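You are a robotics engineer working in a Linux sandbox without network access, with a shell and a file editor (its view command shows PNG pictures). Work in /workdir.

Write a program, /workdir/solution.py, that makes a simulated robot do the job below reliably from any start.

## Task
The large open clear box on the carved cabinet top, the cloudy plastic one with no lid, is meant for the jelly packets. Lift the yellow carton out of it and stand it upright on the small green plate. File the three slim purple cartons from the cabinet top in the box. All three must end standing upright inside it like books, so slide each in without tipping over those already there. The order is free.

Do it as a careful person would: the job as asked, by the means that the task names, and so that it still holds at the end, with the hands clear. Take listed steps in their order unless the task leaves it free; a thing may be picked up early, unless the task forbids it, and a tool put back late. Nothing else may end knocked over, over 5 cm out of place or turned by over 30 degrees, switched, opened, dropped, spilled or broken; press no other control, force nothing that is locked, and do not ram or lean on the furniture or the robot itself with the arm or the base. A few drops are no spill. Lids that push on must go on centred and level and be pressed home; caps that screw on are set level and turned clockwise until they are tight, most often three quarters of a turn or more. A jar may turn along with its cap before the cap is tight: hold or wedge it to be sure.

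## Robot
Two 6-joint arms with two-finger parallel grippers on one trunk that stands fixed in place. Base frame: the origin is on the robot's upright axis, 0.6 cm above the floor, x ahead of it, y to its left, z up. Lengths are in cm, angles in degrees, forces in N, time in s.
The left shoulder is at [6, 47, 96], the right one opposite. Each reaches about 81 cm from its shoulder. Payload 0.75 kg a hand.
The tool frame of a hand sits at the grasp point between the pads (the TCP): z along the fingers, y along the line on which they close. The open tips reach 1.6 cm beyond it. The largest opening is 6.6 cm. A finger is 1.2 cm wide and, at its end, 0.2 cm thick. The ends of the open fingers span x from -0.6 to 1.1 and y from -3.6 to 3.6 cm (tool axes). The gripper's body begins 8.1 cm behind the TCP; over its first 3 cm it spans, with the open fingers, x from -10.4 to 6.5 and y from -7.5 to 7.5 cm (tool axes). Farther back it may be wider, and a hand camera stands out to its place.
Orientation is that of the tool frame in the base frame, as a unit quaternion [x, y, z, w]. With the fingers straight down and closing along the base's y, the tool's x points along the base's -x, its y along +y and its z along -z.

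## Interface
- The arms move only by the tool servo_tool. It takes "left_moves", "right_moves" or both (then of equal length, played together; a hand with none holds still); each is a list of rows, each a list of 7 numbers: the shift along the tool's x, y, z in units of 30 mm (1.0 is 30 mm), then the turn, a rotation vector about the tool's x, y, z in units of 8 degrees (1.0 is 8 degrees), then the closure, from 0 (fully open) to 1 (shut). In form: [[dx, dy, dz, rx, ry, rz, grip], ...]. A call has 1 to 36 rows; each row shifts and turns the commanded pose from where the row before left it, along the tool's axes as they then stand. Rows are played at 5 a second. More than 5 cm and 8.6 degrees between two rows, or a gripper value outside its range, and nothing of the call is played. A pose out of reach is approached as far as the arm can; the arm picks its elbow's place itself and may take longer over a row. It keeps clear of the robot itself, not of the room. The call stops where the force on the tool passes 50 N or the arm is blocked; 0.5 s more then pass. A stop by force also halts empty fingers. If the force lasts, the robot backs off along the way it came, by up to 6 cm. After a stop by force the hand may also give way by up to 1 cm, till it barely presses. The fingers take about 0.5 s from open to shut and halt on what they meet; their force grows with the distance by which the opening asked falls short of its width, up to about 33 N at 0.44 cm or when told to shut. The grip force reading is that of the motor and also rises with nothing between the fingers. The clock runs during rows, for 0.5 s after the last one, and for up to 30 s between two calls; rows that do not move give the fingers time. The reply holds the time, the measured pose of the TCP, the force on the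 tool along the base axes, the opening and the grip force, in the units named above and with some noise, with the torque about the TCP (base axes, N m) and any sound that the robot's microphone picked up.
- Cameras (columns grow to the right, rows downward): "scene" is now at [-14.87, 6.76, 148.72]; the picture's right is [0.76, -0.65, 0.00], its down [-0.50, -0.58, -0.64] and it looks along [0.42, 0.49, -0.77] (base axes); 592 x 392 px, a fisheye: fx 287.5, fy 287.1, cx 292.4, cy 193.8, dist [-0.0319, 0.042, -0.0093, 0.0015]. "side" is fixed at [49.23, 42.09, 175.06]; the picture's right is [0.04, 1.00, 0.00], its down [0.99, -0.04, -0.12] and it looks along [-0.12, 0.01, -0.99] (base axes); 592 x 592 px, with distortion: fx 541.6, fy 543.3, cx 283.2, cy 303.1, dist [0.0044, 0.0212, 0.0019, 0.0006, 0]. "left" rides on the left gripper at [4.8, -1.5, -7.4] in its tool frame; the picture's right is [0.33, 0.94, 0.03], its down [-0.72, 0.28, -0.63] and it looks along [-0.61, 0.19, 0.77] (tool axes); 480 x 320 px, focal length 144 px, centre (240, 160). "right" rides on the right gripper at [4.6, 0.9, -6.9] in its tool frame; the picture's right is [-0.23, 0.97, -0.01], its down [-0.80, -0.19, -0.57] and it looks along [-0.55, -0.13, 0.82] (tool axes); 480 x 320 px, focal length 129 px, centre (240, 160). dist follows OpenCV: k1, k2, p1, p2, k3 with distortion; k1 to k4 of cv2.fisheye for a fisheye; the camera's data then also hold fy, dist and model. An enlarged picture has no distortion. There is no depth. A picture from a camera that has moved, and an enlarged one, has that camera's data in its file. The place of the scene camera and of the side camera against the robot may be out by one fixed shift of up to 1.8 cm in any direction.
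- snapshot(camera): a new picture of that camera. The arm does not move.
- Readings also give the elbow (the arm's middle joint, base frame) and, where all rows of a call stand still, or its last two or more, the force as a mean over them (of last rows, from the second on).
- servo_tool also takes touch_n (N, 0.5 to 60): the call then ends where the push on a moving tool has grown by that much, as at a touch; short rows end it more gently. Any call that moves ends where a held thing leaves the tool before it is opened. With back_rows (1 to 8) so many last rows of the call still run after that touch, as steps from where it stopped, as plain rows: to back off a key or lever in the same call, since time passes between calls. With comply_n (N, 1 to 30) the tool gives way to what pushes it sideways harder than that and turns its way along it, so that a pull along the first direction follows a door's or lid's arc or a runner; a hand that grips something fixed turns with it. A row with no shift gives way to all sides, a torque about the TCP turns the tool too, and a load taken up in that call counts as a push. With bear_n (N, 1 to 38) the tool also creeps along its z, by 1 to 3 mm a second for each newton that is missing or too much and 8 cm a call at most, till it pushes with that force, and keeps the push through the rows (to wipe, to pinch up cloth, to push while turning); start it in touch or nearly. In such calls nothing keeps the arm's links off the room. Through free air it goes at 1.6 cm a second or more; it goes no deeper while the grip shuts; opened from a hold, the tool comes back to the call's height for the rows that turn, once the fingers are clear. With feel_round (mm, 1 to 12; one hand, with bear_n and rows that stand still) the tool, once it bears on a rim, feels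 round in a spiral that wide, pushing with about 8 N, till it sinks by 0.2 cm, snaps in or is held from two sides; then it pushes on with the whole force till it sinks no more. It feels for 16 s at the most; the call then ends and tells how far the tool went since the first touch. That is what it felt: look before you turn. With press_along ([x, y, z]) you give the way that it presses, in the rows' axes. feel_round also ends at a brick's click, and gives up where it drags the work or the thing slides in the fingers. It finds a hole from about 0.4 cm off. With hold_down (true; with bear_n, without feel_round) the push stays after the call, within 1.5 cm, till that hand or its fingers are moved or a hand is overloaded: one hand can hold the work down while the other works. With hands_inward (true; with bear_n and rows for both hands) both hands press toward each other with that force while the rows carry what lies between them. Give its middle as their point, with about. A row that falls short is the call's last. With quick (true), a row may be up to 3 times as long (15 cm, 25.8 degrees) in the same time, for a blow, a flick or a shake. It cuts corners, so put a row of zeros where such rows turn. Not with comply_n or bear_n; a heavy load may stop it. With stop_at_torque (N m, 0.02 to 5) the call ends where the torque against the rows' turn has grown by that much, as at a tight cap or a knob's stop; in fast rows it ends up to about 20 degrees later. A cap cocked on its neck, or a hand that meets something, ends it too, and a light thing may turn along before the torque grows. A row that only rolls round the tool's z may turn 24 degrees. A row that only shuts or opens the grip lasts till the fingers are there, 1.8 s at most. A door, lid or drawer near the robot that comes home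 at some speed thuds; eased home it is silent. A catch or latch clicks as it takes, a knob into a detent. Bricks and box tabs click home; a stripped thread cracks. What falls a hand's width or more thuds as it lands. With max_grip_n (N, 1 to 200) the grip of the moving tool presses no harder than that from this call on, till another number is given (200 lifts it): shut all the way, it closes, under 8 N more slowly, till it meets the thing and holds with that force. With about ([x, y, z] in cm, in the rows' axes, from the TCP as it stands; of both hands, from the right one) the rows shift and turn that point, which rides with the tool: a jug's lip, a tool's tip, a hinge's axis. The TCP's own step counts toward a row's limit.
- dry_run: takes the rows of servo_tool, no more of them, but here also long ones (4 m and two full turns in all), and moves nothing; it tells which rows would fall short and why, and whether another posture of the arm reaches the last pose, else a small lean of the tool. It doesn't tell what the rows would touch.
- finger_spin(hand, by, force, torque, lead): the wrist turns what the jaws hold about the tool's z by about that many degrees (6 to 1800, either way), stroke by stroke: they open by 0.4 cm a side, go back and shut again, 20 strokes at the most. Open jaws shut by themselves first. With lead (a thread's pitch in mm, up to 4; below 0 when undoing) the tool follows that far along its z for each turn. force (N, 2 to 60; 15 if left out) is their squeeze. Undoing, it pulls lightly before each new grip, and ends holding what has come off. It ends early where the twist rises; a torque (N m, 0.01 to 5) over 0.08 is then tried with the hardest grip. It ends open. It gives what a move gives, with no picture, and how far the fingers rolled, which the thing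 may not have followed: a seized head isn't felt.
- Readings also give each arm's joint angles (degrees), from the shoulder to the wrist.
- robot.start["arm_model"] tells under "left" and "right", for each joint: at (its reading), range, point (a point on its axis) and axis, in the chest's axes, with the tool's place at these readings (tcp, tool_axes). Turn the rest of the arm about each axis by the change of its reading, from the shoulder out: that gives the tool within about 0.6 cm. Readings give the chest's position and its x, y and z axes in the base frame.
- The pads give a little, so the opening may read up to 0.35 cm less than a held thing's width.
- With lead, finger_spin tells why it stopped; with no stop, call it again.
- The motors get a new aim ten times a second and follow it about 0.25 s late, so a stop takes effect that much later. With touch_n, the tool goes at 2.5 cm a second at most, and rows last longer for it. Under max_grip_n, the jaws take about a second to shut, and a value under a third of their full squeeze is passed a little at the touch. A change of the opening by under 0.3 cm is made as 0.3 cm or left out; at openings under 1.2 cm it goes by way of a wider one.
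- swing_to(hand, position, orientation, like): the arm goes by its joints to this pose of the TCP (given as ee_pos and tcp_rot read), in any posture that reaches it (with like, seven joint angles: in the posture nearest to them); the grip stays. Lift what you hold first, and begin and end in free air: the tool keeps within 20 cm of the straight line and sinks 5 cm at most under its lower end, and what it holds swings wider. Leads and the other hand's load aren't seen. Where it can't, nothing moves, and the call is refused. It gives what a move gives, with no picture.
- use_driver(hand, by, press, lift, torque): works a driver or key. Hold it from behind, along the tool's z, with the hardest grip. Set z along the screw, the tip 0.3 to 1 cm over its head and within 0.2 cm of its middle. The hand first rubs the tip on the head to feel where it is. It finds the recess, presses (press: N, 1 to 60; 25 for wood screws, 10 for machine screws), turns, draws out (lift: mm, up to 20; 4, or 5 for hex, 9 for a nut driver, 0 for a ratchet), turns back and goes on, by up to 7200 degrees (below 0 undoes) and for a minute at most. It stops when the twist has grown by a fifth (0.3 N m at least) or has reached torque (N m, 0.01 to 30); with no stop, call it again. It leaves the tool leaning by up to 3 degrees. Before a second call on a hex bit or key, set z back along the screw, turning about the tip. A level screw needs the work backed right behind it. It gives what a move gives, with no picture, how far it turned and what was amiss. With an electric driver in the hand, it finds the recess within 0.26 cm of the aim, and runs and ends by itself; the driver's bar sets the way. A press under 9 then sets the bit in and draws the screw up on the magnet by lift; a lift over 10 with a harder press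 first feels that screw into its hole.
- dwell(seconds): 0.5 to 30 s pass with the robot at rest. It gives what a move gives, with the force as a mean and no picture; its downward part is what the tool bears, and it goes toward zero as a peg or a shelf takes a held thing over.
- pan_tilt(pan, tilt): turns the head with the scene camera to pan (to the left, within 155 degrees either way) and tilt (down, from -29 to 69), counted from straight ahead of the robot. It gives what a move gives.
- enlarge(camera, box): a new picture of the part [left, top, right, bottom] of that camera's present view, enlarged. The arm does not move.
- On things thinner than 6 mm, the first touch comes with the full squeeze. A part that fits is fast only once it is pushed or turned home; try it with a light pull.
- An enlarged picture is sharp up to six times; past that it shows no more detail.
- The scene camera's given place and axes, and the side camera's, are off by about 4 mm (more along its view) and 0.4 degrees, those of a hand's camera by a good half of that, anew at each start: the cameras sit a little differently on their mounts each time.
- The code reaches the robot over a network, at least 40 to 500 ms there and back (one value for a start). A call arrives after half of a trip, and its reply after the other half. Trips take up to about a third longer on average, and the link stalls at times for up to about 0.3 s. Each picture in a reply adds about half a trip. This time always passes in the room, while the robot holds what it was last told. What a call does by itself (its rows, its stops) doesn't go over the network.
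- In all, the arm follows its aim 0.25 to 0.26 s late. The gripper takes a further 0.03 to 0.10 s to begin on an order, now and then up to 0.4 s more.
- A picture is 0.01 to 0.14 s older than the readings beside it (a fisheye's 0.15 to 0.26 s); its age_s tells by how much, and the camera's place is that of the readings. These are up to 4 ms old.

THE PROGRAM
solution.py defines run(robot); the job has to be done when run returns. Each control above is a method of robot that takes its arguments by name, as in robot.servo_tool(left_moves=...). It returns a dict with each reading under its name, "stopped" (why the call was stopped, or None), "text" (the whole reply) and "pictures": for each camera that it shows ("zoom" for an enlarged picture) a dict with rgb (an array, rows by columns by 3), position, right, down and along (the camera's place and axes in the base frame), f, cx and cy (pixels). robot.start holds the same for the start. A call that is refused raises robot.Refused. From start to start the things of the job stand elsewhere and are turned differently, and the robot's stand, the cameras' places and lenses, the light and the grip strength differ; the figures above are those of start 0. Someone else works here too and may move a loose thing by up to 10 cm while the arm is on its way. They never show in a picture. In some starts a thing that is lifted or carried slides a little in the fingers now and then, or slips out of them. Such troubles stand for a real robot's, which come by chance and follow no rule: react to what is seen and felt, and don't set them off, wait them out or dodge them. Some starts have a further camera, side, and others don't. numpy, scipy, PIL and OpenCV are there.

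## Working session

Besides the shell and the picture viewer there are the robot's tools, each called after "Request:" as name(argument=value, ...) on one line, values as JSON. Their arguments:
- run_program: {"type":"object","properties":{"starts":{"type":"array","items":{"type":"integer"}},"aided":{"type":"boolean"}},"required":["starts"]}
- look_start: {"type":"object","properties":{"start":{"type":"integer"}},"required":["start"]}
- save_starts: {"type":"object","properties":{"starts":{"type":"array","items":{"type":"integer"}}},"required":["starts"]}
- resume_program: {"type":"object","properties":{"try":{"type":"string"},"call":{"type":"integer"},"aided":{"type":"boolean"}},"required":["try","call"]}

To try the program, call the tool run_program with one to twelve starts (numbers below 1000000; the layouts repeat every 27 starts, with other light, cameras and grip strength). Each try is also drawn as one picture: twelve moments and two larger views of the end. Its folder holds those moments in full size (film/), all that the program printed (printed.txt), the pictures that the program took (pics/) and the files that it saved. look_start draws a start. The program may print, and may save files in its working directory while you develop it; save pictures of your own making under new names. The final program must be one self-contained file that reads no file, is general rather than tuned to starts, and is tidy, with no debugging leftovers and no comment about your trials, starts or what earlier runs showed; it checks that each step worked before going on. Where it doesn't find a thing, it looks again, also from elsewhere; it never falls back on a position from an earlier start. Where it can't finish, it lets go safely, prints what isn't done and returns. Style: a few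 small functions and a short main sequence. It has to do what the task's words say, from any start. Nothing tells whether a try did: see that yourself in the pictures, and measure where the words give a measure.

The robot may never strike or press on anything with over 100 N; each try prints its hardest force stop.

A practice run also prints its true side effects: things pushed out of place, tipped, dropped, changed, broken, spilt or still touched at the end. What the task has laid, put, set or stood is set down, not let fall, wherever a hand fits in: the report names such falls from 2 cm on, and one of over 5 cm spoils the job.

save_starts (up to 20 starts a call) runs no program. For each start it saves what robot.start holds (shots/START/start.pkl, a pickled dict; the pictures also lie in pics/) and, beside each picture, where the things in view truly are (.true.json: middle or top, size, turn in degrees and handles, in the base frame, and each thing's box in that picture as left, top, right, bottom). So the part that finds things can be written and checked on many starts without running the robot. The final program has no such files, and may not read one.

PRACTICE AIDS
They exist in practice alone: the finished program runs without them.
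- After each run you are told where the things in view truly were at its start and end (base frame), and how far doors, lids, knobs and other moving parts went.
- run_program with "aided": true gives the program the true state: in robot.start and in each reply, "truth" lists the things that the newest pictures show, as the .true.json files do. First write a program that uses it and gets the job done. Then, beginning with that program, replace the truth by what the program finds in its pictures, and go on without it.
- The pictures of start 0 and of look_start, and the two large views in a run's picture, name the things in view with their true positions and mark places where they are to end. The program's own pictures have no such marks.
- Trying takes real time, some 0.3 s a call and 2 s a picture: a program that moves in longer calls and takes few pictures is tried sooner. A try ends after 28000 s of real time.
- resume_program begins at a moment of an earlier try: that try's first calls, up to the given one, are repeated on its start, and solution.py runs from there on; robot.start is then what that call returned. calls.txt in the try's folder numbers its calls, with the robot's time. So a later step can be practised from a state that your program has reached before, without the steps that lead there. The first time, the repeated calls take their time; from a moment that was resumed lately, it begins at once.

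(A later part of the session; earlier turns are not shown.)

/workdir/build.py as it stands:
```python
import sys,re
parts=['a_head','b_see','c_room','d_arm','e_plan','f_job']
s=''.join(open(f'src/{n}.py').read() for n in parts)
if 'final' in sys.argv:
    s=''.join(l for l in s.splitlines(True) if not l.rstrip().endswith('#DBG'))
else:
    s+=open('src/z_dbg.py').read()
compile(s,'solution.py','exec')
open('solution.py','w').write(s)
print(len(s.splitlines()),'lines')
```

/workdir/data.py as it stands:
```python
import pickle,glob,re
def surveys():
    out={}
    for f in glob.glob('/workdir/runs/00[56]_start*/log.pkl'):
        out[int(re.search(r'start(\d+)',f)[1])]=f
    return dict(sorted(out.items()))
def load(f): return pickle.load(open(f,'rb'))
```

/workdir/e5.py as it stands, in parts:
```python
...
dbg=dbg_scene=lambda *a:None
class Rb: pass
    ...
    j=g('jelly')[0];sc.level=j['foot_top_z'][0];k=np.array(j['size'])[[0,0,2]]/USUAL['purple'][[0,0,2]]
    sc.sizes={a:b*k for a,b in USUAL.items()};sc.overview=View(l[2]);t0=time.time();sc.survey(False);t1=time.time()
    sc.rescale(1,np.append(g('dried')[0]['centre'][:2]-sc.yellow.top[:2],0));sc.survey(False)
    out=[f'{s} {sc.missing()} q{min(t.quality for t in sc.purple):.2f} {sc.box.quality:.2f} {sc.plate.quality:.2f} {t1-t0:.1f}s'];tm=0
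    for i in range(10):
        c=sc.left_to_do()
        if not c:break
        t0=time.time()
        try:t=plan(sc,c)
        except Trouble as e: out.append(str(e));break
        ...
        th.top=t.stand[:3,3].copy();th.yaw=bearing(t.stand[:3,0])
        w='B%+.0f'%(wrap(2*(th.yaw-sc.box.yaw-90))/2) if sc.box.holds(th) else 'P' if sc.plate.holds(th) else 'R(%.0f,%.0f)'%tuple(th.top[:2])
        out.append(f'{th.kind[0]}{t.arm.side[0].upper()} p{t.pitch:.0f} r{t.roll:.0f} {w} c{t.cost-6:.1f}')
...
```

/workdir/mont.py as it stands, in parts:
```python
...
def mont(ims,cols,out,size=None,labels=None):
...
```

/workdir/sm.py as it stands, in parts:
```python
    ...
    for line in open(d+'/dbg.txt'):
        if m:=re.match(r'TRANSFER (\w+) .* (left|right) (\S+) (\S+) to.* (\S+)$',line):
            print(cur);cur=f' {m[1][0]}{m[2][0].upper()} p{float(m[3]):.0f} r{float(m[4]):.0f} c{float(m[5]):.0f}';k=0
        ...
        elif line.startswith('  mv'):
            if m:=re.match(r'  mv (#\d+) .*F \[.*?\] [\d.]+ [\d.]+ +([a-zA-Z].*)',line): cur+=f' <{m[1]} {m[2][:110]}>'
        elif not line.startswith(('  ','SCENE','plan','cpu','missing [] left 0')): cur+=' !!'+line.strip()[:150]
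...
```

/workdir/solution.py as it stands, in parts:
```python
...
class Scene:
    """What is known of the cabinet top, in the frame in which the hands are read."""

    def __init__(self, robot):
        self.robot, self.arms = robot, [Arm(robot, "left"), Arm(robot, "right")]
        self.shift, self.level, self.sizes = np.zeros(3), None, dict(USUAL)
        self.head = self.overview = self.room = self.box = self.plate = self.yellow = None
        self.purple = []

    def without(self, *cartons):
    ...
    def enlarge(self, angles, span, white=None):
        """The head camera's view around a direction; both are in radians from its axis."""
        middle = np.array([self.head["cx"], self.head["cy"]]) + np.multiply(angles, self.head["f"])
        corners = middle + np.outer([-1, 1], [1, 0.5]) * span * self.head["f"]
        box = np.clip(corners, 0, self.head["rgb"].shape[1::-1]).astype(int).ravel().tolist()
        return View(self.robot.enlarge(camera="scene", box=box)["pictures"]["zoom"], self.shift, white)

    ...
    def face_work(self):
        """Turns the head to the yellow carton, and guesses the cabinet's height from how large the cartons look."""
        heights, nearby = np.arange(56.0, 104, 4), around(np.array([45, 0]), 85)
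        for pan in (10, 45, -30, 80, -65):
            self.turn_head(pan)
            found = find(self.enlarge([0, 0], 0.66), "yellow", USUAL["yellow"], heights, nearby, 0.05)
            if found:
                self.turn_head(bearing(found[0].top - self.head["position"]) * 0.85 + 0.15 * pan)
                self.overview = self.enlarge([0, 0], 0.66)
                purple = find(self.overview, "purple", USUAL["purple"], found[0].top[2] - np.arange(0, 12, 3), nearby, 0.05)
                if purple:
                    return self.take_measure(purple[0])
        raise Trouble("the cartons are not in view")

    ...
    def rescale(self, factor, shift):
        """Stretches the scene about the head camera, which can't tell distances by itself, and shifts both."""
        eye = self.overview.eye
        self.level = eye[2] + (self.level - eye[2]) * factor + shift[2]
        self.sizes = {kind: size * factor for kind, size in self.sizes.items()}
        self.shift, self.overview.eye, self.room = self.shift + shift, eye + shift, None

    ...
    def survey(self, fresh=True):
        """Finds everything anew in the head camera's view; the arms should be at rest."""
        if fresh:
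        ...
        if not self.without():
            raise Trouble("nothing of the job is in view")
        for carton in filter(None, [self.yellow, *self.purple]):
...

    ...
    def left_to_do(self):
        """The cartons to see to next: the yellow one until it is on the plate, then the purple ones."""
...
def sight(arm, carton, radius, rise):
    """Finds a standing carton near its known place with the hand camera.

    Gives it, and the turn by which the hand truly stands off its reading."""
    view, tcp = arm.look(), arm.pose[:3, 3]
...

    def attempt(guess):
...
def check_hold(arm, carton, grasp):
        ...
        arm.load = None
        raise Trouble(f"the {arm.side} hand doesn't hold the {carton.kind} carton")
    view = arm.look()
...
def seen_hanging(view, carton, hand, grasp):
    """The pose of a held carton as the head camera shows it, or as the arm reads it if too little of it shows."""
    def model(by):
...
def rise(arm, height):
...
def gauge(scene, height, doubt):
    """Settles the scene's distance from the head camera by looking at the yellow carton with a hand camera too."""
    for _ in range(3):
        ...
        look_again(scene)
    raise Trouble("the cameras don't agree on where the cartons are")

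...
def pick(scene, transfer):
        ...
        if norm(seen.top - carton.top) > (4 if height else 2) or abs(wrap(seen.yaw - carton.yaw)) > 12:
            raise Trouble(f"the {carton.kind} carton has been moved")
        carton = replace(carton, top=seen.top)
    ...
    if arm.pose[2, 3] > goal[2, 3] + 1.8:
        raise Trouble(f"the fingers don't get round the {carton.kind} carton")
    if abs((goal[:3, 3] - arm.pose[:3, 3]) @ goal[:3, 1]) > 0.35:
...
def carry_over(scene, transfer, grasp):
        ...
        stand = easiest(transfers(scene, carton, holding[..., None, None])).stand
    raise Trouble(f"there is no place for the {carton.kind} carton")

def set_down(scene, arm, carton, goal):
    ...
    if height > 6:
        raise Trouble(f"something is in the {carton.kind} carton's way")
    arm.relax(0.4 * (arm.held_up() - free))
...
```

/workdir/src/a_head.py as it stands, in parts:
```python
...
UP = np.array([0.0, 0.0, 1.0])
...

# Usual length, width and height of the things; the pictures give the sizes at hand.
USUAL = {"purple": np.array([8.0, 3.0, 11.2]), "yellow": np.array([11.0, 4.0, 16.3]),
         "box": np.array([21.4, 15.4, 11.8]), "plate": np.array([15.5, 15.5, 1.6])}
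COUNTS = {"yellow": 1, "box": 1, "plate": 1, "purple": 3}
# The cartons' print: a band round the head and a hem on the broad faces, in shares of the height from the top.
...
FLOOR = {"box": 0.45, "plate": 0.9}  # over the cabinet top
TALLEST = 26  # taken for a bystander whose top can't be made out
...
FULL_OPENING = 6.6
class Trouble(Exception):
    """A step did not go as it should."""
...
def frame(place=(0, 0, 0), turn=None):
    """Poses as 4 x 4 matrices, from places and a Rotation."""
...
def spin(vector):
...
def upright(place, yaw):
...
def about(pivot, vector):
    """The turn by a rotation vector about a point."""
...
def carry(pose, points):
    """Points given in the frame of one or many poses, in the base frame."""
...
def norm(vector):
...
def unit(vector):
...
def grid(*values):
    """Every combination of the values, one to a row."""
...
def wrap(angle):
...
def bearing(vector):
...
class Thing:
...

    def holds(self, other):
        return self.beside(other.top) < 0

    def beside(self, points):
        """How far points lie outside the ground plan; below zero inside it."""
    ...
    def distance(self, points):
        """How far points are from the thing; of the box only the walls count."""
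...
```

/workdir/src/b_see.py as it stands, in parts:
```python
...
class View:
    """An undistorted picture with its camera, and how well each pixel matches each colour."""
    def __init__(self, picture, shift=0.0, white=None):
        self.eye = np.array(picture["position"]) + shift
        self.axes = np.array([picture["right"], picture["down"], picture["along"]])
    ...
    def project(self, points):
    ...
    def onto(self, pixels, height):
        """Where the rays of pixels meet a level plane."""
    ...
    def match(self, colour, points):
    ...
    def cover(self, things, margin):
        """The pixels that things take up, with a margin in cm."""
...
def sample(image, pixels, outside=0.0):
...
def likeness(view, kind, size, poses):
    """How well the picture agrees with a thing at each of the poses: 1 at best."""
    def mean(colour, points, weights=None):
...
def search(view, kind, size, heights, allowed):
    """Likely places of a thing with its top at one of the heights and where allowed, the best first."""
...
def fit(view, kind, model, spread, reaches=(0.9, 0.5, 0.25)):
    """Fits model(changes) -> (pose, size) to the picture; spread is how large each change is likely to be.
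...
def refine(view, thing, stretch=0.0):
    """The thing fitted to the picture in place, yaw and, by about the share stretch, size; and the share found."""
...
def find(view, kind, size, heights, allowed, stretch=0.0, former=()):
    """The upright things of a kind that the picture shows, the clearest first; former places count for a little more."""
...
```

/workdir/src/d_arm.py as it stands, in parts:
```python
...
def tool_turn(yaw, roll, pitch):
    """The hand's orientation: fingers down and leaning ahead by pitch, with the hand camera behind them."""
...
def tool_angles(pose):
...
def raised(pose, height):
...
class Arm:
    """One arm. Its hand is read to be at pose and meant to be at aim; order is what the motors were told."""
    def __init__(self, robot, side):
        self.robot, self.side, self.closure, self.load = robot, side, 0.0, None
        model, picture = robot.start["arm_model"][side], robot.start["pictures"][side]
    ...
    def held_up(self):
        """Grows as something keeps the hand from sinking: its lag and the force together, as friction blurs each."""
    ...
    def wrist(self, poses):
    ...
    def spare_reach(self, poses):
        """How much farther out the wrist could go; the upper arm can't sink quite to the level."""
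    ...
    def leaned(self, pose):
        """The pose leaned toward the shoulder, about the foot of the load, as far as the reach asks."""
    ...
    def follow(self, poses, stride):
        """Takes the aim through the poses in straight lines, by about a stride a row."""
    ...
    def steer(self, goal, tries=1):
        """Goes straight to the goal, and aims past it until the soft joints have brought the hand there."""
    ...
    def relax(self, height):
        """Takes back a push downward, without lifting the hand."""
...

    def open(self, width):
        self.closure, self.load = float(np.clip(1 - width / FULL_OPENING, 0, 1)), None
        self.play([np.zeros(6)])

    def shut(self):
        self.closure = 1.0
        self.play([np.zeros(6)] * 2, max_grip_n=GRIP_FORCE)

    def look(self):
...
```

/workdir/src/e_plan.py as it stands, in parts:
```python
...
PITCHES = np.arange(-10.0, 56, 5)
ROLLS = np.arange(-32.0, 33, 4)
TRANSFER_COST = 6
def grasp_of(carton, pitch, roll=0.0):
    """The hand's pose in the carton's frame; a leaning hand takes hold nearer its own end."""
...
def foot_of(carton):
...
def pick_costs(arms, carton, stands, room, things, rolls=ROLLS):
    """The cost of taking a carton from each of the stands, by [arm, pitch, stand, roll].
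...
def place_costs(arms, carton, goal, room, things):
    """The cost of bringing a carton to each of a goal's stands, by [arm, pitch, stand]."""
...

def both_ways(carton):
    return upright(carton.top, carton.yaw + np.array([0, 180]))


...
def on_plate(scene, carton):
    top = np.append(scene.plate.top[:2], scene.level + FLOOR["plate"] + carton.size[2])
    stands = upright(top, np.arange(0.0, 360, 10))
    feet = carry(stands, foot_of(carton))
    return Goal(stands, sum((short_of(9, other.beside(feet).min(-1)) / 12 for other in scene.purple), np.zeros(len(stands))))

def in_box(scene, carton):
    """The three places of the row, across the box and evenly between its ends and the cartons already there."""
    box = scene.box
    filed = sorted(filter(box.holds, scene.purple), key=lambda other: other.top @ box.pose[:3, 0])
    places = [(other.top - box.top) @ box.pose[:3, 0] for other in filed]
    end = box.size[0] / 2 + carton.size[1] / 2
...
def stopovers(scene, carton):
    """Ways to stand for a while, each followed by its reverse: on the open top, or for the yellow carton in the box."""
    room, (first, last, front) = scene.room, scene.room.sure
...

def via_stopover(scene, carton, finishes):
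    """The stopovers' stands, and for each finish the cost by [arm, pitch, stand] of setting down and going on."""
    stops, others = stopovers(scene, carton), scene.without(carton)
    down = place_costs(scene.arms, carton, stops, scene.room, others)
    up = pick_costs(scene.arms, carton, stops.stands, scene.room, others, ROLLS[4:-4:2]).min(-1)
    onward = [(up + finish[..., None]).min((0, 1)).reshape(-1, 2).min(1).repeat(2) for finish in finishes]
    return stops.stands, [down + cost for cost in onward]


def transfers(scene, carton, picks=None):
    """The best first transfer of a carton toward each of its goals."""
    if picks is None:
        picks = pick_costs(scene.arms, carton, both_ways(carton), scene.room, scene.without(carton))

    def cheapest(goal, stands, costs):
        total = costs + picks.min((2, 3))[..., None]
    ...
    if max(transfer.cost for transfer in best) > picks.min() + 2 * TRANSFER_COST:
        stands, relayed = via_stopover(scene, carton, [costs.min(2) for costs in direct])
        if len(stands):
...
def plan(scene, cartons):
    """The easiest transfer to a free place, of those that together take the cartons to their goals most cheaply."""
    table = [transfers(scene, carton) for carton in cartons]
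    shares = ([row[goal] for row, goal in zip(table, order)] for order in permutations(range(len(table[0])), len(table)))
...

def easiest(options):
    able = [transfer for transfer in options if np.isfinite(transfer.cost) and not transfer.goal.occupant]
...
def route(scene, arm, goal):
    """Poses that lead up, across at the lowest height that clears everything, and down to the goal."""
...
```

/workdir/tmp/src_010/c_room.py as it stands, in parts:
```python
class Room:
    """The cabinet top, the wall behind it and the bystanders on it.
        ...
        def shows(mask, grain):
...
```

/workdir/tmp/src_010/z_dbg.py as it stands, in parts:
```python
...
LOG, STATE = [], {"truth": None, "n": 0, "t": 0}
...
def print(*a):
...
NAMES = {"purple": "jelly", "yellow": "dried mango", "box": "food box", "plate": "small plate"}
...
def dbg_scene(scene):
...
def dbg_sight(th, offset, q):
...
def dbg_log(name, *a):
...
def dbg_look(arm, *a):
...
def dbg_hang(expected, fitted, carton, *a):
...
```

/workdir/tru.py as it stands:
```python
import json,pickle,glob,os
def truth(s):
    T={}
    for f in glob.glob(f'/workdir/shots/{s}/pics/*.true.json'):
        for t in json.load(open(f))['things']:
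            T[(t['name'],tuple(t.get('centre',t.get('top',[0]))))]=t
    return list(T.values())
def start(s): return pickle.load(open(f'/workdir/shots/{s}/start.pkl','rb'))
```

```bash
cd /workdir && cat > src/f_job.py <<'E'
# ---------------------------------------------------------------- the scene

def around(place, radius):
    return lambda tops: norm(tops[:, :2] - place[:2]) < radius


class Scene:
    """What is known of the cabinet top, in the frame in which the hands are read."""

    def __init__(self, robot):
        self.robot, self.arms = robot, [Arm(robot, "left"), Arm(robot, "right")]
        self.shift, self.level, self.sizes = np.zeros(3), None, dict(USUAL)
        self.head = self.overview = self.room = None
        self.things, self.setbacks = [], []

    def every(self, kind):
        return [thing for thing in self.things if thing.kind == kind]

    def the(self, kind):
        if not self.every(kind):
            raise Trouble(f"the {NAMES[kind]} is not to be seen")
        return self.every(kind)[0]

    def without(self, *cartons):
        return [thing for thing in self.things if not any(carton and carton.top is thing.top for carton in cartons)]

    def add(self, things):
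        for thing in things:
            known = self.every(thing.kind)
            if len(known) < COUNTS[thing.kind] and all(other.beside(thing.top) > 1 for other in known):
                self.things.append(thing)

    def missing(self):
        return [kind for kind, count in COUNTS.items() for _ in range(count - len(self.every(kind)))]

    def boxed(self, place):
        return any(box.beside(place) < 0 for box in self.every("box"))

    def astray(self):
        """The cartons that are not yet where they belong, the yellow one first."""
        return ([carton for carton in self.every("yellow")
                 if all(norm((carton.top - plate.top)[:2]) > 2.3 for plate in self.every("plate"))]
                + [carton for carton in self.every("purple") if not self.boxed(carton.top)])

    def turn_head(self, pan):
        self.robot.pan_tilt(pan=float(pan), tilt=50)
        self.head = self.robot.snapshot(camera="scene")["pictures"]["scene"]

    def enlarge(self, angles=(0, 0), span=0.66, white=None):
        """The head camera's view around a direction; both are in radians from its axis."""
        middle = np.array([self.head["cx"], self.head["cy"]]) + np.multiply(angles, self.head["f"])
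        corners = middle + np.outer([-1, 1], [1, 0.5]) * span * self.head["f"]
        box = np.clip(corners, 0, self.head["rgb"].shape[1::-1]).astype(int).ravel().tolist()
        return View(self.robot.enlarge(camera="scene", box=box)["pictures"]["zoom"], self.shift, white)

    def close_up(self, place, radius):
        local = self.overview.axes @ (place - self.overview.eye)
        angles = unit(local[:2]) * np.arctan2(norm(local[:2]), local[2])
        return self.enlarge(angles, radius / norm(local), self.overview.white)

    def face_work(self):
        """Turns the head to the yellow carton, and guesses the cabinet's height from how large the cartons look."""
        heights, nearby = np.arange(56.0, 104, 4), around(np.array([45, 0]), 85)
        for pan in (10, 45, -30, 80, -65):
            self.turn_head(pan)
            found = find(self.enlarge(), "yellow", USUAL["yellow"], heights, nearby, 0.05)
            if found:
                self.turn_head(bearing(found[0].top - self.head["position"]) * 0.85 + 0.15 * pan)
                self.overview = self.enlarge()
                purple = find(self.overview, "purple", USUAL["purple"], found[0].top[2] - np.arange(0, 12, 3), nearby, 0.05)
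                if purple:
                    return self.take_measure(purple[0])
        raise Trouble("the cartons are not in view")

    def take_measure(self, carton):
        carton, _ = refine(self.close_up(carton.top - 4 * UP, 16), carton, 0.06)
        scale = (carton.size / USUAL["purple"])[[0, 0, 2]]
        self.sizes = {kind: size * scale for kind, size in USUAL.items()} | {"purple": carton.size}
        self.level = carton.top[2] - carton.size[2]
        self.rescale(1 / scale[1:].mean(), np.zeros(3))

    def rescale(self, factor, shift):
        """Stretches the scene about the head camera, which can't tell distances by itself, and shifts both."""
        eye = self.overview.eye
        self.shift, self.overview.eye = self.shift + shift, eye + shift
        self.level = eye[2] + (self.level - eye[2]) * factor + shift[2]
        self.sizes = {kind: size * factor for kind, size in self.sizes.items()}
        for thing in self.things:
            thing.top[:], thing.size = eye + (thing.top - eye) * factor + shift, thing.size * factor
        if self.things:
            self.room = Room(self.overview, self.level, self.things)

    def on_top(self, tops):
        if self.room is None:
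            return norm(tops[:, :2] - self.overview.onto(self.overview.centre[None], self.level)[0, :2]) < 70
        x, y, _ = self.room.local(tops).T
        return (x > self.room.ends[0] - 15) & (x < self.room.ends[1] + 15) & (y > 0) & (y < self.room.sure[2] + 10)

    def spot(self, view):
        """The things of the job that a picture shows."""
        return [thing for kind, size in self.sizes.items()
                for thing in find(view, kind, size, [self.level + size[2]], self.on_top,
                                  {"box": 0.02, "plate": 0.04}.get(kind, 0), self.every(kind))]

    def survey(self):
        """Finds everything anew in the head camera's view, and keeps in mind only what is hidden from it."""
        self.overview = view = self.enlarge()
        things = self.spot(view) + list(filter(view.hides, self.things))
        if not things:
            raise Trouble("nothing of the job is in view")
        self.things = []
        self.add(things)
        for carton in self.every("yellow") + self.every("purple"):
            floor = sum(FLOOR.get(base.kind, 0) for base in self.things if base.beside(carton.top) < 0)
            carton.top = view.onto(view.project(carton.top)[None], self.level + floor + carton.size[2])[0]
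        self.room = Room(view, self.level, self.things)
        dbg_scene(self)  #DBG

    def changed(self, view, place, carried):
        """Whether a thing other than the carried one has come or gone near a place since the survey."""
        points = grid(np.arange(-20, 20, 0.4), np.arange(-20, 20, 0.4), [0]).reshape(100, 100, 3) + [*place[:2], self.level]

        def covered(seen):
            thing = np.max([seen.match(kind, points) for kind in COUNTS], axis=0)
            return (thing - seen.match("wood", points)) * sample(1.0 - seen.cover(carried, 2.5), seen.project(points))

        change = ndimage.binary_opening(covered(self.overview) * covered(view) < -0.4, np.ones((2, 2)))
        dbg("changed", change.sum())  #DBG
        return change.sum() > 25


# ---------------------------------------------------------------- measuring a carton

def sight(arm, carton, radius, rise):
    """Finds a standing carton near its known place with the hand camera.

    Gives it, and the turn by which the hand truly stands off its reading."""
    view, tcp = arm.look(), arm.pose[:3, 3]
    dbg_log("sight", arm.pose, vars(carton), radius, rise)  #DBG

    def attempt(guess):
        swing = wrap(2 * (guess.yaw - carton.yaw)) / 2

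        def model(by):
            return about(tcp, -by[3:]) @ upright(guess.top + by[:3], carton.yaw + swing), carton.size

        by, found, hidden = fit(view, carton.kind, model, [2, 2, 2, 3, 3, 8], (0.9, 0.6, 0.35, 0.2))
        offset = np.append(by[3:5], np.clip(0.8 * (by[5] - swing), -4, 4))
        pose = about(tcp, offset) @ model(by)[0]
        quality = likeness(view, carton.kind, carton.size, model(by)[0]) + found / max(1 - hidden, 0.3)
        quality -= 0.3 * norm(pose[:3, 3] - carton.top) / radius
        dbg("  sight", pose[:3, 3] - carton.top, swing - by[5], by[3:5], "q", quality, found, hidden)  #DBG
        return quality, replace(carton, top=pose[:3, 3], yaw=bearing(pose[:3, 0])), offset

    guesses = search(view, carton.kind, carton.size, carton.top[2] + np.arange(-rise, rise + 0.1), around(carton.top, radius))
    quality, seen, offset = max(map(attempt, [carton, *islice(guesses, 4)]), key=lambda result: result[0])
    if quality < 0.9:
        raise Trouble(f"the {carton.kind} carton doesn't stand where it should")
    dbg_sight(seen, offset, quality)  #DBG
    return seen, offset


def check_hold(arm, carton):
    """Finds with the hand camera where the fingers now hold the carton, for it may have slid."""
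    if not arm.holds(carton):
        raise Trouble(f"the {arm.side} hand doesn't hold the {carton.kind} carton")
    view, grasp = arm.look(), arm.grasp
    dbg_log("hold", arm.pose, vars(carton), grasp)  #DBG

    def attempt(slide):
        def model(by):
            return arm.pose @ np.linalg.inv(grasp) @ about(grasp[:3, 3], by[3:]) @ frame(by[:3] - slide * UP), carton.size

        by, found, hidden = fit(view, carton.kind, model, [0.5, 0.1, 1, 0.3, 2, 0.3], (0.8, 0.6, 0.35, 0.2))
        return found / max(1 - hidden, 0.5) - 0.03 * abs(by[2] - slide), model(by)[0]

    quality, pose = max(map(attempt, np.arange(-1.2, 5, 1.2)), key=lambda result: result[0])
    if quality > 0.3:
        seen = np.linalg.inv(pose) @ arm.pose
        grasp = frame(seen[:3, 3] * [1, 0, 1], tool_turn(0, 0, tool_angles(seen)[2]))
    arm.grasp, arm.load = grasp, carry(np.linalg.inv(grasp), foot_of(carton))
    dbg_look(arm, "HOLD", -grasp[:3, 3], tool_angles(grasp)[2], "q", quality)  #DBG


def seen_hanging(view, carton, hand, grasp):
    """The pose of a held carton as the head camera shows it, or as the arm reads it if too little of it shows."""
    read = hand @ np.linalg.inv(grasp)

    def attempt(aside):
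        def model(by):
            return read @ frame(by[:3] + [0, aside, 0]) @ about(grasp[:3, 3], by[3:]), carton.size

        by, found, hidden = fit(view, carton.kind, model, [0.3, 0.6, 0.3, 3, 1, 2], (1.4, 0.9, 0.5, 0.25))
        clear = found > max(0.1, 0.6 * (1 - hidden)) and abs(by[3:]).max() < 12
        dbg("  try", by, found, hidden)  #DBG
        return (found - 0.02 * abs(aside), model(by)[0]) if clear else (0, read)

    dbg_log("hang", hand, vars(carton), grasp, view.eye, view.white)  #DBG
    return max(map(attempt, (0, -1.3, 1.3)), key=lambda result: result[0])[1]


# ---------------------------------------------------------------- looking about

def travel(scene, arm, goal):
    rest(scene, [other for other in scene.arms if other is not arm])
    arm.follow(route(scene, arm, goal), 4.2)


def rest(scene, arms):
    for arm in arms:
        if norm(arm.aim[:3, 3] - arm.rest[:3, 3]) > 3:
            arm.follow(route(scene, arm, arm.rest), 4.2)


def look_again(scene):
    rest(scene, scene.arms)
    scene.survey()


def look_round(scene):
    """Seeks what the head camera doesn't show with the hand cameras, from over the cabinet's front."""
    first, last = scene.room.ends
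    for place in carry(scene.room.pose, grid(np.linspace(last - 22, first + 22, 3), [26], [TALLEST + 6])):
        arm = min(scene.arms, key=lambda arm: norm(place - arm.shoulder))
        pose = frame(place, tool_turn(bearing(-scene.room.pose[:3, 1]), 0, 12))
        if scene.missing() and arm.spare_reach(pose) > -8 and norm(arm.wrist(pose)[:2]) > 15:
            arm.closure = 0.0
            travel(scene, arm, pose)
            seen = scene.spot(arm.look())
            misses = [known.top - thing.top for thing in seen for known in scene.every(thing.kind)]
            miss = np.median([miss for miss in misses if norm(miss) < 5] or [np.zeros(3)], axis=0)
            scene.add(replace(thing, top=thing.top + miss * [1, 1, 0]) for thing in seen)
            dbg("ROUND", STATE["n"], miss, [(t.kind, t.top, round(t.quality, 2)) for t in seen])  #DBG


def gauge(scene, height, doubt):
    """Settles the scene's distance from the head camera by looking at the yellow carton with a hand camera too."""
    for aside in (0, 25, -25):
        with suppress(Trouble):
            carton = scene.the("yellow")
            arm = min(scene.arms, key=lambda arm: norm(carton.top - arm.shoulder) + norm(carton.top - arm.aim[:3, 3]) / 8)
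            yaw = bearing(unit((carton.top - arm.shoulder) * [1, 1, 0]) - scene.room.pose[:3, 1]) + aside
            travel(scene, arm, upright(carton.top, yaw) @ frame([-3 - 0.5 * height, 0, height], tool_turn(0, 0, 15)))
            seen, offset = sight(arm, carton, doubt + 4, doubt)
            camera = carry(about(arm.pose[:3, 3], offset) @ arm.pose, arm.camera[None])[0]
            baseline, apparent = camera - scene.overview.eye, carton.top - scene.overview.eye - (seen.top - camera)
            factor = baseline @ apparent / (apparent @ apparent)
            dbg("gauge", factor, baseline - factor * apparent, scene.level, scene.sizes["purple"] * factor, scene.sizes["yellow"] * factor)  #DBG
            if norm(baseline - factor * apparent) < 2 + doubt / 3:
                return scene.rescale(factor, baseline - factor * apparent)
        look_again(scene)
    raise Trouble("the cameras don't agree on where the cartons are")


def get_bearings(scene):
    for arm in scene.arms:
        arm.follow([arm.leaned(frame([-2, 0, 10]) @ arm.aim), arm.rest], 4.2)
    scene.face_work()
    scene.survey()
    gauge(scene, 20, 9)
    gauge(scene, 9, 3)


# ---------------------------------------------------------------- handling

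def reach_round(scene, transfer):
    """Brings the open fingers round the carton's head, guided by the hand camera."""
    arm, carton = transfer.arm, transfer.carton
    grasp = grasp_of(carton, transfer.pitch, transfer.roll)
    away = spin([transfer.roll, 0, 0]).apply([-0.15 - 0.7 * np.sin(np.radians(transfer.pitch)), 0, 1])
    crowded = any(thing.distance(carton.top) < 5 for thing in scene.without(carton))
    arm.closure = float(max(1 - (carton.size[1] + (2 if crowded else 3) + 0.05 * abs(transfer.roll)) / FULL_OPENING, 0))
    travel(scene, arm, carton.pose @ frame(away * (6 - grasp[2, 3])) @ grasp)
    for height, tries in ((3 - grasp[2, 3], 3), (0, 1)):
        seen, offset = sight(arm, carton, 3.5, 2)
        if norm(seen.top - carton.top) > (4 if height else 2) or abs(wrap(seen.yaw - carton.yaw)) > 12:
            raise Trouble(f"the {carton.kind} carton has been moved")
        carton = replace(carton, top=seen.top)
        goal = seen.pose @ frame(away * height) @ grasp
        goal = about(goal[:3, 3], -offset) @ goal
        arm.steer(goal, tries)
    if arm.pose[2, 3] > goal[2, 3] + 1.8:
        raise Trouble(f"the fingers don't get round the {carton.kind} carton")
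    if abs((goal[:3, 3] - arm.pose[:3, 3]) @ goal[:3, 1]) > 0.35:
        arm.steer(goal)
    dbg_look(arm)  #DBG
    return seen


def pick(scene, transfer):
    """Takes hold of the carton and lifts it clear of the box's rim. The close look also trues the scene's height."""
    arm, carton = transfer.arm, transfer.carton
    try:
        higher = 0.7 * (reach_round(scene, transfer).top[2] - carton.top[2])
    except Trouble:
        scene.setbacks.append(transfer)
        scene.things = scene.without(carton)
        raise
    scene.rescale(1, higher * UP)
    scene.things, transfer.stand = scene.without(carton), raised(transfer.stand, higher)
    arm.shut(grasp_of(carton, transfer.pitch))
    check_hold(arm, carton)
    arm.rise(scene.sizes["box"][2] + 3)
    check_hold(arm, carton)


def carry_over(scene, arm, carton, stand, wary):
    """Carries the carton to above its stand. Gives the hand's pose that will put it there."""
    travel(scene, arm, raised(stand @ arm.grasp, 5 + (scene.sizes["box"][2] - 1) * scene.boxed(stand[:3, 3])))
    check_hold(arm, carton)
    view = scene.close_up(stand[:3, 3] - 2 * UP, 24)
    hanging = seen_hanging(view, carton, arm.pose, arm.grasp)
    dbg_hang(arm.pose @ np.linalg.inv(arm.grasp), hanging, carton)  #DBG
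    if wary and scene.changed(view, stand[:3, 3], [carton, carton.at(hanging)]):
        raise Trouble("something has been moved")
    return stand @ np.linalg.inv(hanging) @ arm.pose


def lower(arm, goal):
    """Lowers the hand toward the goal until something bears its load. Gives how high over the goal that is."""
    height, free = arm.pose[2, 3] - goal[2, 3], arm.held_up()
    for _ in range(25):
        step = np.clip(height - 2, 0.7, 3.5)
        if height > 2.4:
            arm.steer(raised(goal, height - step))
        else:
            arm.follow([raised(arm.aim, -step)], 1)
        height, free = arm.pose[2, 3] - goal[2, 3], min(free + 0.15 * step, arm.held_up())
        dbg("  push", height, arm.held_up() - free)  #DBG
        if arm.held_up() > free + 1:
            dbg("  contact", arm.pose[:3, 3] - goal[:3, 3])  #DBG
            dbg_look(arm)  #DBG
            arm.relax(0.4 * (arm.held_up() - free))
            return height
        if height < -3:
            break
    raise Trouble("nothing bears the carton")


def deliver(scene, transfer):
    """Stands the held carton at its place and gives it as it should stand then.

    If something is amiss there, looks again and chooses anew; in the end, puts it back."""
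    arm, carton, stand = transfer.arm, transfer.carton, transfer.stand
    for attempt in range(5):
        try:
            if attempt:
                look_again(scene)
                stand = new_stand(scene, transfer) if attempt < 3 else carton.pose
            goal = carry_over(scene, arm, carton, stand, wary=not attempt)
            arm.steer(raised(goal, arm.pose[2, 3] - goal[2, 3] - 1), 3)
            if lower(arm, goal) < 3.5:
                return carton.at(stand)
            raise Trouble(f"something is in the {carton.kind} carton's way")
        except Trouble as trouble:
            if not arm.holds(carton):
                raise
            print("Trying again:", trouble)
    lower(arm, raised(arm.pose, carton.top[2] - arm.pose[2, 3] - 3))
    raise Trouble(f"there is no place for the {carton.kind} carton")


def move_carton(scene, transfer):
    arm = transfer.arm
    try:
        pick(scene, transfer)
        standing = deliver(scene, transfer)
    finally:
        if arm.grasp is not None:
            arm.open(arm.opening + (1.5 if scene.boxed(arm.pose[:3, 3]) else 2.4))
        arm.rise(9)
    sight(arm, standing, 3.5, 2)
    scene.add([standing])


def run(robot):
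    scene = Scene(robot)
    try:
        get_bearings(scene)
        for _ in range(14):
            try:
                look_again(scene)
                look_round(scene)
                if not scene.astray():
                    break
                transfer = plan(scene, scene.every(scene.astray()[0].kind))
                dbg("TRANSFER", transfer.carton.kind, transfer.carton.top, transfer.carton.yaw, transfer.arm.side, transfer.pitch, transfer.roll, "to", transfer.stand[:3, 3], bearing(transfer.stand[:3, 0]), transfer.cost)  #DBG
                move_carton(scene, transfer)
            except Trouble as trouble:
                print("Trying again:", trouble)
        rest(scene, scene.arms)
    except (Trouble, robot.Refused) as trouble:
        print("Giving up:", trouble)
    for kind in scene.missing():
        print(f"Not done: a {NAMES[kind]} is not to be seen standing")
    for carton in scene.astray():
        print(f"Not done: a {NAMES[carton.kind]} is not in its place")
E
python3 - <<'E'
def sub(f,a,b,n=1):
    s=open(f).read();assert s.count(a)>=1,(f,a);assert n==0 or s.count(a)==n,(f,a,s.count(a));open(f,'w').write(s.replace(a,b))
open('ed.py','w').write('''A,B,C,D,P,J,Z=[f'/workdir/src/{n}.py' for n in('a_head','b_see','c_room','d_arm','e_plan','f_job','z_dbg')]
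def sub(f,a,b,n=1):
    s=open(f).read();assert s.count(a)>=1,(f,a);assert n==0 or s.count(a)==n,(f,a,s.count(a));open(f,'w').write(s.replace(a,b))
''')
from ed import *
sub(A,'''COUNTS = {''','''NAMES = {"yellow": "yellow carton", "box": "clear box", "plate": "green plate", "purple": "purple carton"}
COUNTS = {''')
sub(A,'''    def holds(self, other):
        return self.beside(other.top) < 0
''','''    def at(self, pose):
        return replace(self, top=pose[:3, 3].copy(), yaw=bearing(pose[:3, 0]))
''')
sub(D,'self.robot, self.side, self.closure, self.load = robot, side, 0.0, None','''self.robot, self.side, self.closure = robot, side, 0.0
        self.grasp = self.load = None  # the hand's pose in the frame of a held carton, and its foot in the hand's''')
sub(D,'''    def open(self, width):
        self.closure, self.load = float(np.clip(1 - width / FULL_OPENING, 0, 1)), None
''','''    def rise(self, height):
        self.follow([self.leaned(raised(self.aim, part)) for part in np.linspace(0, height, 8)[1:]], 2.5)

    def holds(self, carton):
        return -0.7 < self.opening - carton.size[1] < 1.2

    def open(self, width):
        self.closure, self.grasp, self.load = float(np.clip(1 - width / FULL_OPENING, 0, 1)), None, None
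''')
sub(D,'''    def shut(self):
        self.closure = 1.0
''','''    def shut(self, grasp):
        self.closure, self.grasp = 1.0, grasp
''')
sub(P,'scene.plate.top','scene.the("plate").top');sub(P,'''for other in scene.purple), np''','''for other in scene.every("purple")), np''')
sub(P,'''    box = scene.box
    filed = sorted(filter(box.holds, scene.purple), key=lambda other: other.top @ box.pose[:3, 0])
''','''    box = scene.the("box")
    filed = [other for other in scene.every("purple") if scene.boxed(other.top)]
    filed.sort(key=lambda other: other.top @ box.pose[:3, 0])
''')
sub(P,'''def transfers(scene, carton, picks=None):
    """The best first transfer of a carton toward each of its goals."""
    if picks is None:
        picks = pick_costs(scene.arms, carton, both_ways(carton), scene.room, scene.without(carton))

    def''','''def transfers(scene, carton, picks):
    """The best first transfer of a carton toward each of its goals."""
    def''')
sub(P,'''def both_ways(carton):
    return upright(carton.top, carton.yaw + np.array([0, 180]))
''','''def first_picks(scene, carton):
    """The cost of taking a carton where it stands, from either end; a way that has failed there costs more."""
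    costs = pick_costs(scene.arms, carton, upright(carton.top, carton.yaw + np.array([0, 180])), scene.room, scene.without(carton))
    for failed in scene.setbacks:
        if norm(failed.carton.top - carton.top) < 2:
            costs[scene.arms.index(failed.arm), abs(PITCHES - failed.pitch) <= 5] += 2 * TRANSFER_COST
    return costs
''')
sub(P,'transfers(scene, carton) for carton','transfers(scene, carton, first_picks(scene, carton)) for carton')
sub(P,'''def easiest(options):''','''def new_stand(scene, transfer):
    """The best stand for a carton that is already in the hand."""
    picks = np.full((2, len(PITCHES), 1, 1), np.inf)
    picks[scene.arms.index(transfer.arm), PITCHES == transfer.pitch] = 0
    return easiest(transfers(scene, transfer.carton, picks)).stand


def easiest(options):''')
sub('e5.py','''sc.overview=View(l[2]);t0=time.time();sc.survey(False);t1=time.time()''','''sc.enlarge=lambda:View(l[2],sc.shift);t0=time.time();sc.survey();t1=time.time()''')
sub('e5.py','sc.yellow.top[:2],0));sc.survey(False)',"sc.the('yellow').top[:2],0));sc.survey()")
sub('e5.py',"q{min(t.quality for t in sc.purple):.2f} {sc.box.quality:.2f} {sc.plate.quality:.2f} {t1-t0:.1f}s","")
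sub('e5.py',"c=sc.left_to_do()","c=sc.astray()");sub('e5.py',"plan(sc,c)","plan(sc,sc.every(c[0].kind))")
sub('e5.py',"sc.box.yaw-90))/2) if sc.box.holds(th) else 'P' if sc.plate.holds(th)","sc.the('box').yaw-90))/2) if sc.boxed(th.top) else 'P' if sc.the('plate').beside(th.top)<0")
sub('sm.py','''        elif m:=re.match(r'  hanging #(\\d+) \\[.*\\] (\\S+) (\\S+)',line): cur+=f' hang#{m[1]} f{m[2]}/{m[3]}\'''','''        elif m:=re.match(r'  hanging #(\\d+)',line): cur+=f' hang#{m[1]}\'''')
sub('sm.py',"{m[2][:110]}","{m[2][:60]}")
E
python3 build.py && python3 e5.py
```

```text
1282 lines
0 []  | yL p10 r0 P c0.0 | pL p10 r0 B+0 c0.1 | pL p15 r0 B+0 c0.4 | pL p0 r0 B+0 c0.5 0.3s
1 []  | yL p25 r-4 P c1.7 | pL p20 r0 B+0 c1.6 | pR p30 r0 B+0 c1.8 | pR p15 r-12 B+0 c5.9 9.4s
2 []  | yL p20 r0 P c0.2 | pL p5 r-4 B+0 c2.0 | pL p40 r-4 B+0 c3.4 | pR p45 r0 B+0 c7.6 7.0s
3 []  | yL p15 r0 P c0.4 | pL p15 r0 B+0 c0.7 | pL p15 r0 B+0 c0.9 | pL p0 r0 B+0 c3.0 0.4s
4 []  | yL p20 r-4 P c1.6 | pR p0 r0 B+0 c0.5 | pR p5 r0 B+0 c0.4 | pL p5 r0 B+0 c1.6 3.1s
5 []  | yL p25 r0 P c0.4 | pL p10 r0 B-0 c0.4 | pR p30 r0 B-0 c3.9 | pR p45 r0 B+8 c9.0 9.8s
6 []  | yL p20 r0 P c0.3 | pL p20 r0 B+0 c0.4 | pL p15 r-4 B+0 c2.7 | pL p40 r-4 B+0 c7.2 0.4s
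7 []  | yL p15 r0 P c0.5 | pL p20 r4 B+0 c1.2 | pR p30 r0 B+4 c6.8 | pL p30 r-4 B+0 c7.2 | pR p30 r0 B+4 c7.2 2.6s
8 []  | yL p-5 r0 P c2.1 | pL p15 r-4 B+0 c4.7 | pR p10 r0 R(33,-4) c6.5 | pL p20 r0 B+0 c0.4 | pR p25 r4 B+4 c7.8 14.6s
9 []  | yL p30 r-8 P c2.9 | pR p10 r0 B+0 c0.2 | pR p20 r0 B+0 c0.3 | pL p20 r0 B+0 c1.3 10.3s
10 []  | yL p40 r-8 P c4.9 | pR p25 r0 B+0 c0.7 | pR p15 r4 B+0 c1.6 | pL p30 r0 B+4 c3.5 3.7s
11 []  | yL p30 r-4 P c1.2 | pL p15 r0 B+0 c1.7 | pR p20 r0 B+0 c2.8 | pR p35 r0 B+4 c5.0 5.7s
12 []  | yR p25 r0 R(50,2) c8.5 | yL p25 r0 P c0.4 | pR p15 r0 B+0 c0.1 | pR p10 r0 B+0 c0.4 | pR p0 r0 B+0 c0.6 0.8s
13 []  | yL p10 r0 P c0.0 | pL p-10 r-4 B+0 c1.5 | pR p15 r0 R(50,-9) c11.4 | pL p40 r0 B+0 c2.5 | pR p15 r24 R(50,-9) c24.1 | pL p40 r0 B+0 c4.6 5.2s
14 []  | yL p35 r-4 P c2.7 | pR p10 r0 B+0 c0.1 | pR p0 r0 B+0 c0.6 | pL p25 r-8 B+4 c5.7 7.0s
16 []  | yL p10 r0 P c0.0 | pL p15 r0 B+0 c0.3 | pL p10 r0 B+0 c1.2 | pL p5 r4 B+0 c4.4 0.4s
17 []  | yL p10 r0 P c0.0 | pL p0 r0 B+0 c0.3 | pR p10 r0 R(43,-6) c6.7 | pL p20 r0 B+0 c0.7 | pR p10 r0 R(43,-6) c6.7 | pL p20 r0 B+0 c0.4 7.3s
18 []  | yL p15 r0 P c0.2 | pL p0 r0 B+0 c0.3 | pR p20 r0 B+0 c2.0 | pR p30 r0 B+4 c4.1 5.8s
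20 []  | yL p5 r0 P c0.2 | pR p5 r0 B+0 c0.3 | pL p0 r-4 B+0 c0.9 | pL p10 r-8 B+0 c3.4 | pR p5 r0 B+0 c0.8 3.8s
21 []  | yL p10 r0 P c0.0 | pL p-5 r0 B+0 c1.0 | pR p25 r0 R(48,0) c6.9 | pL p15 r4 B+0 c0.9 | pR p25 r0 R(48,0) c6.9 | pL p20 r0 B+0 c0.5 5.0s
22 []  | yL p20 r-4 P c0.6 | pL p15 r-4 B+0 c2.1 | pR p20 r-4 R(47,-1) c8.9 | pL p25 r0 B+0 c0.8 | pR p10 r0 R(48,-7) c17.2 | pL p40 r0 B-8 c10.5 11.7s
25 []  | yR p30 r0 B-75 c11.3 | yL p45 r4 P c3.5 | pR p20 r0 B+0 c0.2 | pR p10 r0 B+0 c0.5 | pL p40 r4 B+0 c7.7 2.8s
26 []  | yR p15 r0 B-60 c15.1 | yL p45 r8 P c7.3 | pR p0 r0 B+0 c0.3 | pR p15 r0 B+0 c0.6 | the purple carton or its place is out of reach 2.2s
43 []  | yL p10 r0 P c0.1 | pL p15 r0 B-0 c0.3 | pL p10 r0 B-0 c1.2 | pL p5 r4 B-0 c4.3 0.3s
```

```bash
cd /workdir && cat > e6.py <<'E'
exec(open('e5.py').read().split("for s,f in surveys")[0])
from mont import mont
ims=[];lab=[]
for s,f in surveys().items():
    L=load(f);l=[l for l in L if l[0]=='wide'][0];T=truth(s%27)
    rb=Rb();rb.start=start(s%27);sc=Scene(rb)
    g=lambda n:[t for t in T if t['name'].startswith(n) and len(t['size'])==3]
    j=g('jelly')[0];sc.level=j['foot_top_z'][0];k=np.array(j['size'])[[0,0,2]]/USUAL['purple'][[0,0,2]]
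    sc.sizes={a:b*k for a,b in USUAL.items()};sc.enlarge=lambda:View(l[2],sc.shift);sc.survey()
    r=sc.room;v=sc.overview
    ys=np.arange(0,60,.5);pts=carry(r.pose,grid(np.linspace(r.sure[0],r.sure[1],120),ys,[0])).reshape(120,len(ys),3)
    im=np.dstack([sample(v.rgb[...,c],v.project(pts)) for c in(2,1,0)]).transpose(1,0,2)
    ims.append(np.clip(im*100/np.median(im[:60,:,2]),0,255).astype(np.uint8).copy());lab.append(f'{s} {r.sure[2]:.0f} {k[0]:.2f}')
mont(ims,6,'tmp/m.png',240,lab)
print([ (t['name'],t['size']) for t in T])
E
python3 e6.py
```

```text
[('dried mango box', [10.6, 3.9, 16.5]), ('small plate', [15.0, 15.0, 2.0]), ('jelly powder box', [7.7, 2.9, 11.3]), ('jelly powder box', [7.7, 2.9, 11.3]), ('jelly powder box', [7.7, 2.9, 11.3]), ('food box', [20.7, 14.9, 11.9])]
```

View /workdir/tmp/m.png

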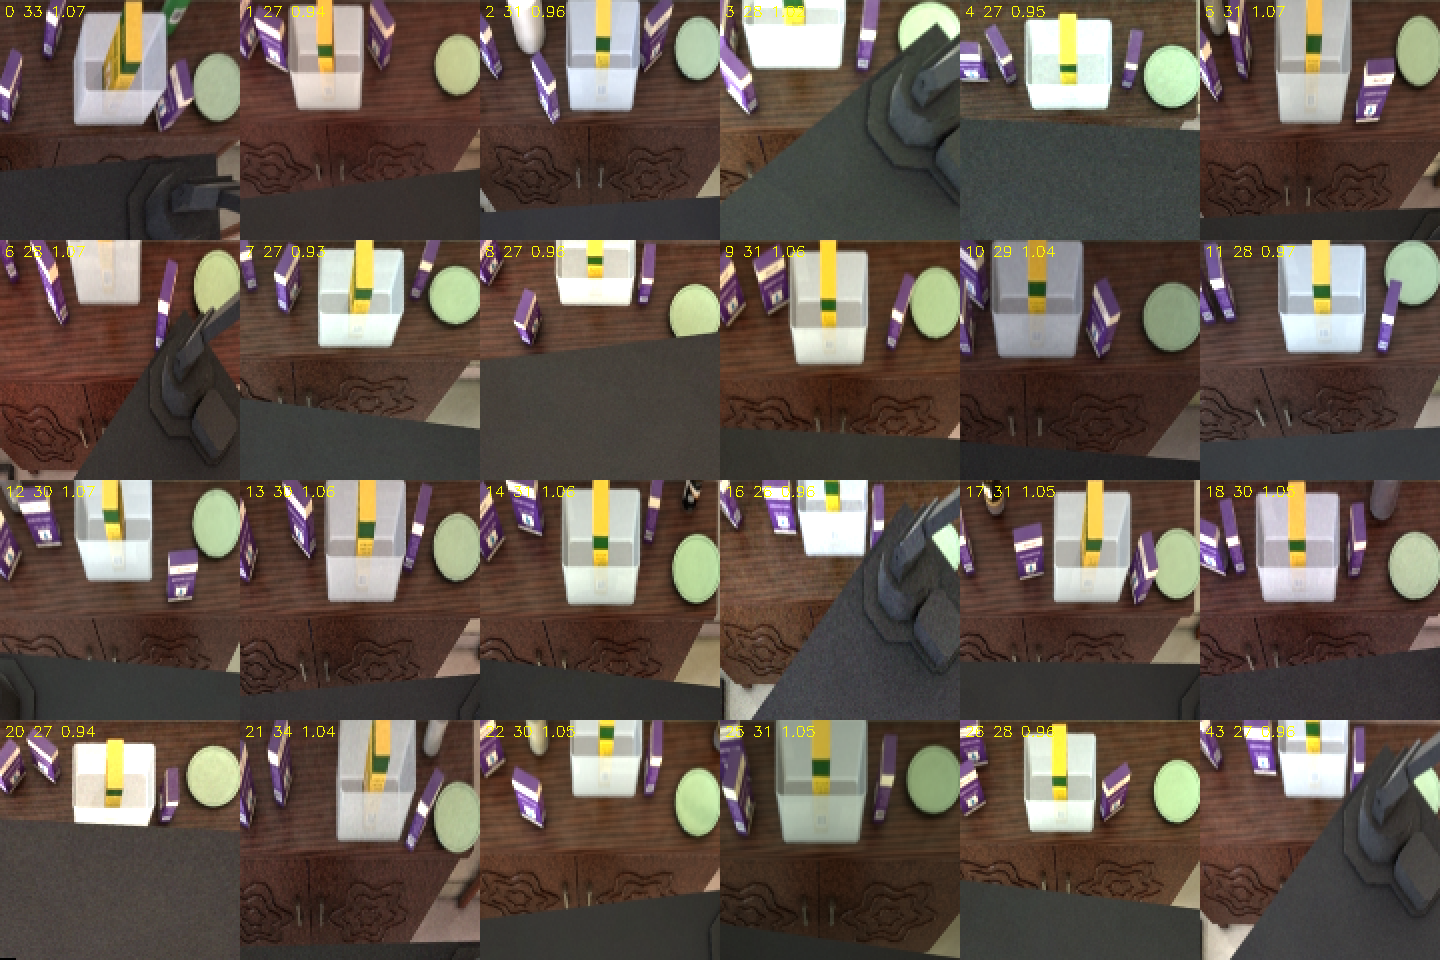

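```bash
cd /workdir && python3 - <<'E'
from ed import *
sub(P,'ROLLS[4:-4:2]','ROLLS[::2]')
sub(P,'''def via_stopover(scene, carton, finishes):
    """The stopovers' stands, and for each finish the cost by [arm, pitch, stand] of setting down and going on."""
    stops, others = stopovers(scene, carton), scene.without(carton)
    down = place_costs(scene.arms, carton, stops, scene.room, others)
    up = pick_costs(scene.arms, carton, stops.stands, scene.room, others, ROLLS[::2]).min(-1)
    onward = [(up + finish[..., None]).min((0, 1)).reshape(-1, 2).min(1).repeat(2) for finish in finishes]
    return stops.stands, [down + cost for cost in onward]
''','''def via_stopover(scene, carton, picks, finishes):
    """The handiest stopovers, and for each finish the cost by [arm, pitch, stand] of setting down and going on."""
    stops, others = stopovers(scene, carton), scene.without(carton)
    down = place_costs(scene.arms, carton, stops, scene.room, others)
    first = (down + picks.min((2, 3))[..., None]).min((0, 1))
    second = scene.arms[np.min(finishes, axis=(0, 2)).argmin()]
    handy = np.argsort(first + norm(stops.stands[:, :3, 3] - second.shoulder))[:600]
    ways = stops.stands[handy, None] @ upright(np.zeros(3), [0, 180])
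    up = pick_costs(scene.arms, carton, ways.reshape(-1, 4, 4), scene.room, others, ROLLS[::2]).min(-1)
    onward = [(up + finish[..., None]).min((0, 1)).reshape(-1, 2).min(1) for finish in finishes]
    return stops.stands[handy], [down[..., handy] + cost for cost in onward]
''')
sub(P,'via_stopover(scene, carton, [costs','via_stopover(scene, carton, picks, [costs')
sub(P,'''Ways to stand for a while, each followed by its reverse: on''','''Ways to stand for a while: on''')
E
python3 e5.py 1 5 8 12 13 17 21 22 25 26
```

```text
1 []  | yL p25 r-4 P c1.7 | pL p20 r0 B+0 c1.6 | pR p30 r0 B+0 c1.8 | pR p15 r-12 B+0 c5.9 7.2s
5 []  | yL p25 r0 P c0.4 | pL p10 r0 B-0 c0.4 | pR p30 r0 B-0 c3.9 | pR p45 r0 B+8 c9.0 9.3s
8 []  | yL p-5 r0 P c2.1 | pL p15 r-4 B+0 c4.7 | pR p10 r0 R(33,-4) c6.5 | pL p20 r0 B+0 c0.4 | pR p25 r4 B+4 c7.8 10.5s
12 []  | yR p25 r0 R(50,2) c8.5 | yL p25 r0 P c0.4 | pR p15 r0 B+0 c0.1 | pR p10 r0 B+0 c0.4 | pR p0 r0 B+0 c0.6 2.0s
13 []  | yL p10 r0 P c0.0 | pL p-10 r-4 B+0 c1.5 | pR p15 r0 R(50,-9) c11.4 | pL p40 r0 B+0 c2.5 | pR p15 r24 R(50,-9) c24.1 | pL p40 r0 B+0 c4.6 4.4s
17 []  | yL p10 r0 P c0.0 | pL p0 r0 B+0 c0.3 | pR p10 r0 R(43,-6) c6.7 | pL p20 r0 B+0 c0.7 | pR p10 r0 R(43,-6) c6.7 | pL p20 r0 B+0 c0.4 5.3s
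21 []  | yL p10 r0 P c0.0 | pL p-5 r0 B+0 c1.0 | pR p25 r0 R(48,0) c6.9 | pL p15 r4 B+0 c0.9 | pR p25 r0 R(48,0) c6.9 | pL p20 r0 B+0 c0.5 3.8s
22 []  | yL p20 r-4 P c0.6 | pL p15 r-4 B+0 c2.1 | pR p20 r-4 R(47,-1) c8.9 | pL p25 r0 B+0 c0.8 | pR p10 r0 R(48,-7) c17.2 | pL p40 r0 B-8 c10.5 9.5s
25 []  | yR p30 r0 B-75 c11.3 | yL p45 r4 P c3.5 | pR p20 r0 B+0 c0.2 | pR p10 r0 B+0 c0.5 | pL p40 r4 B+0 c7.7 2.5s
26 []  | yR p15 r0 B-60 c15.1 | yL p45 r8 P c7.3 | pR p0 r0 B+0 c0.3 | pR p15 r0 B+0 c0.6 | the purple carton or its place is out of reach 2.2s
```

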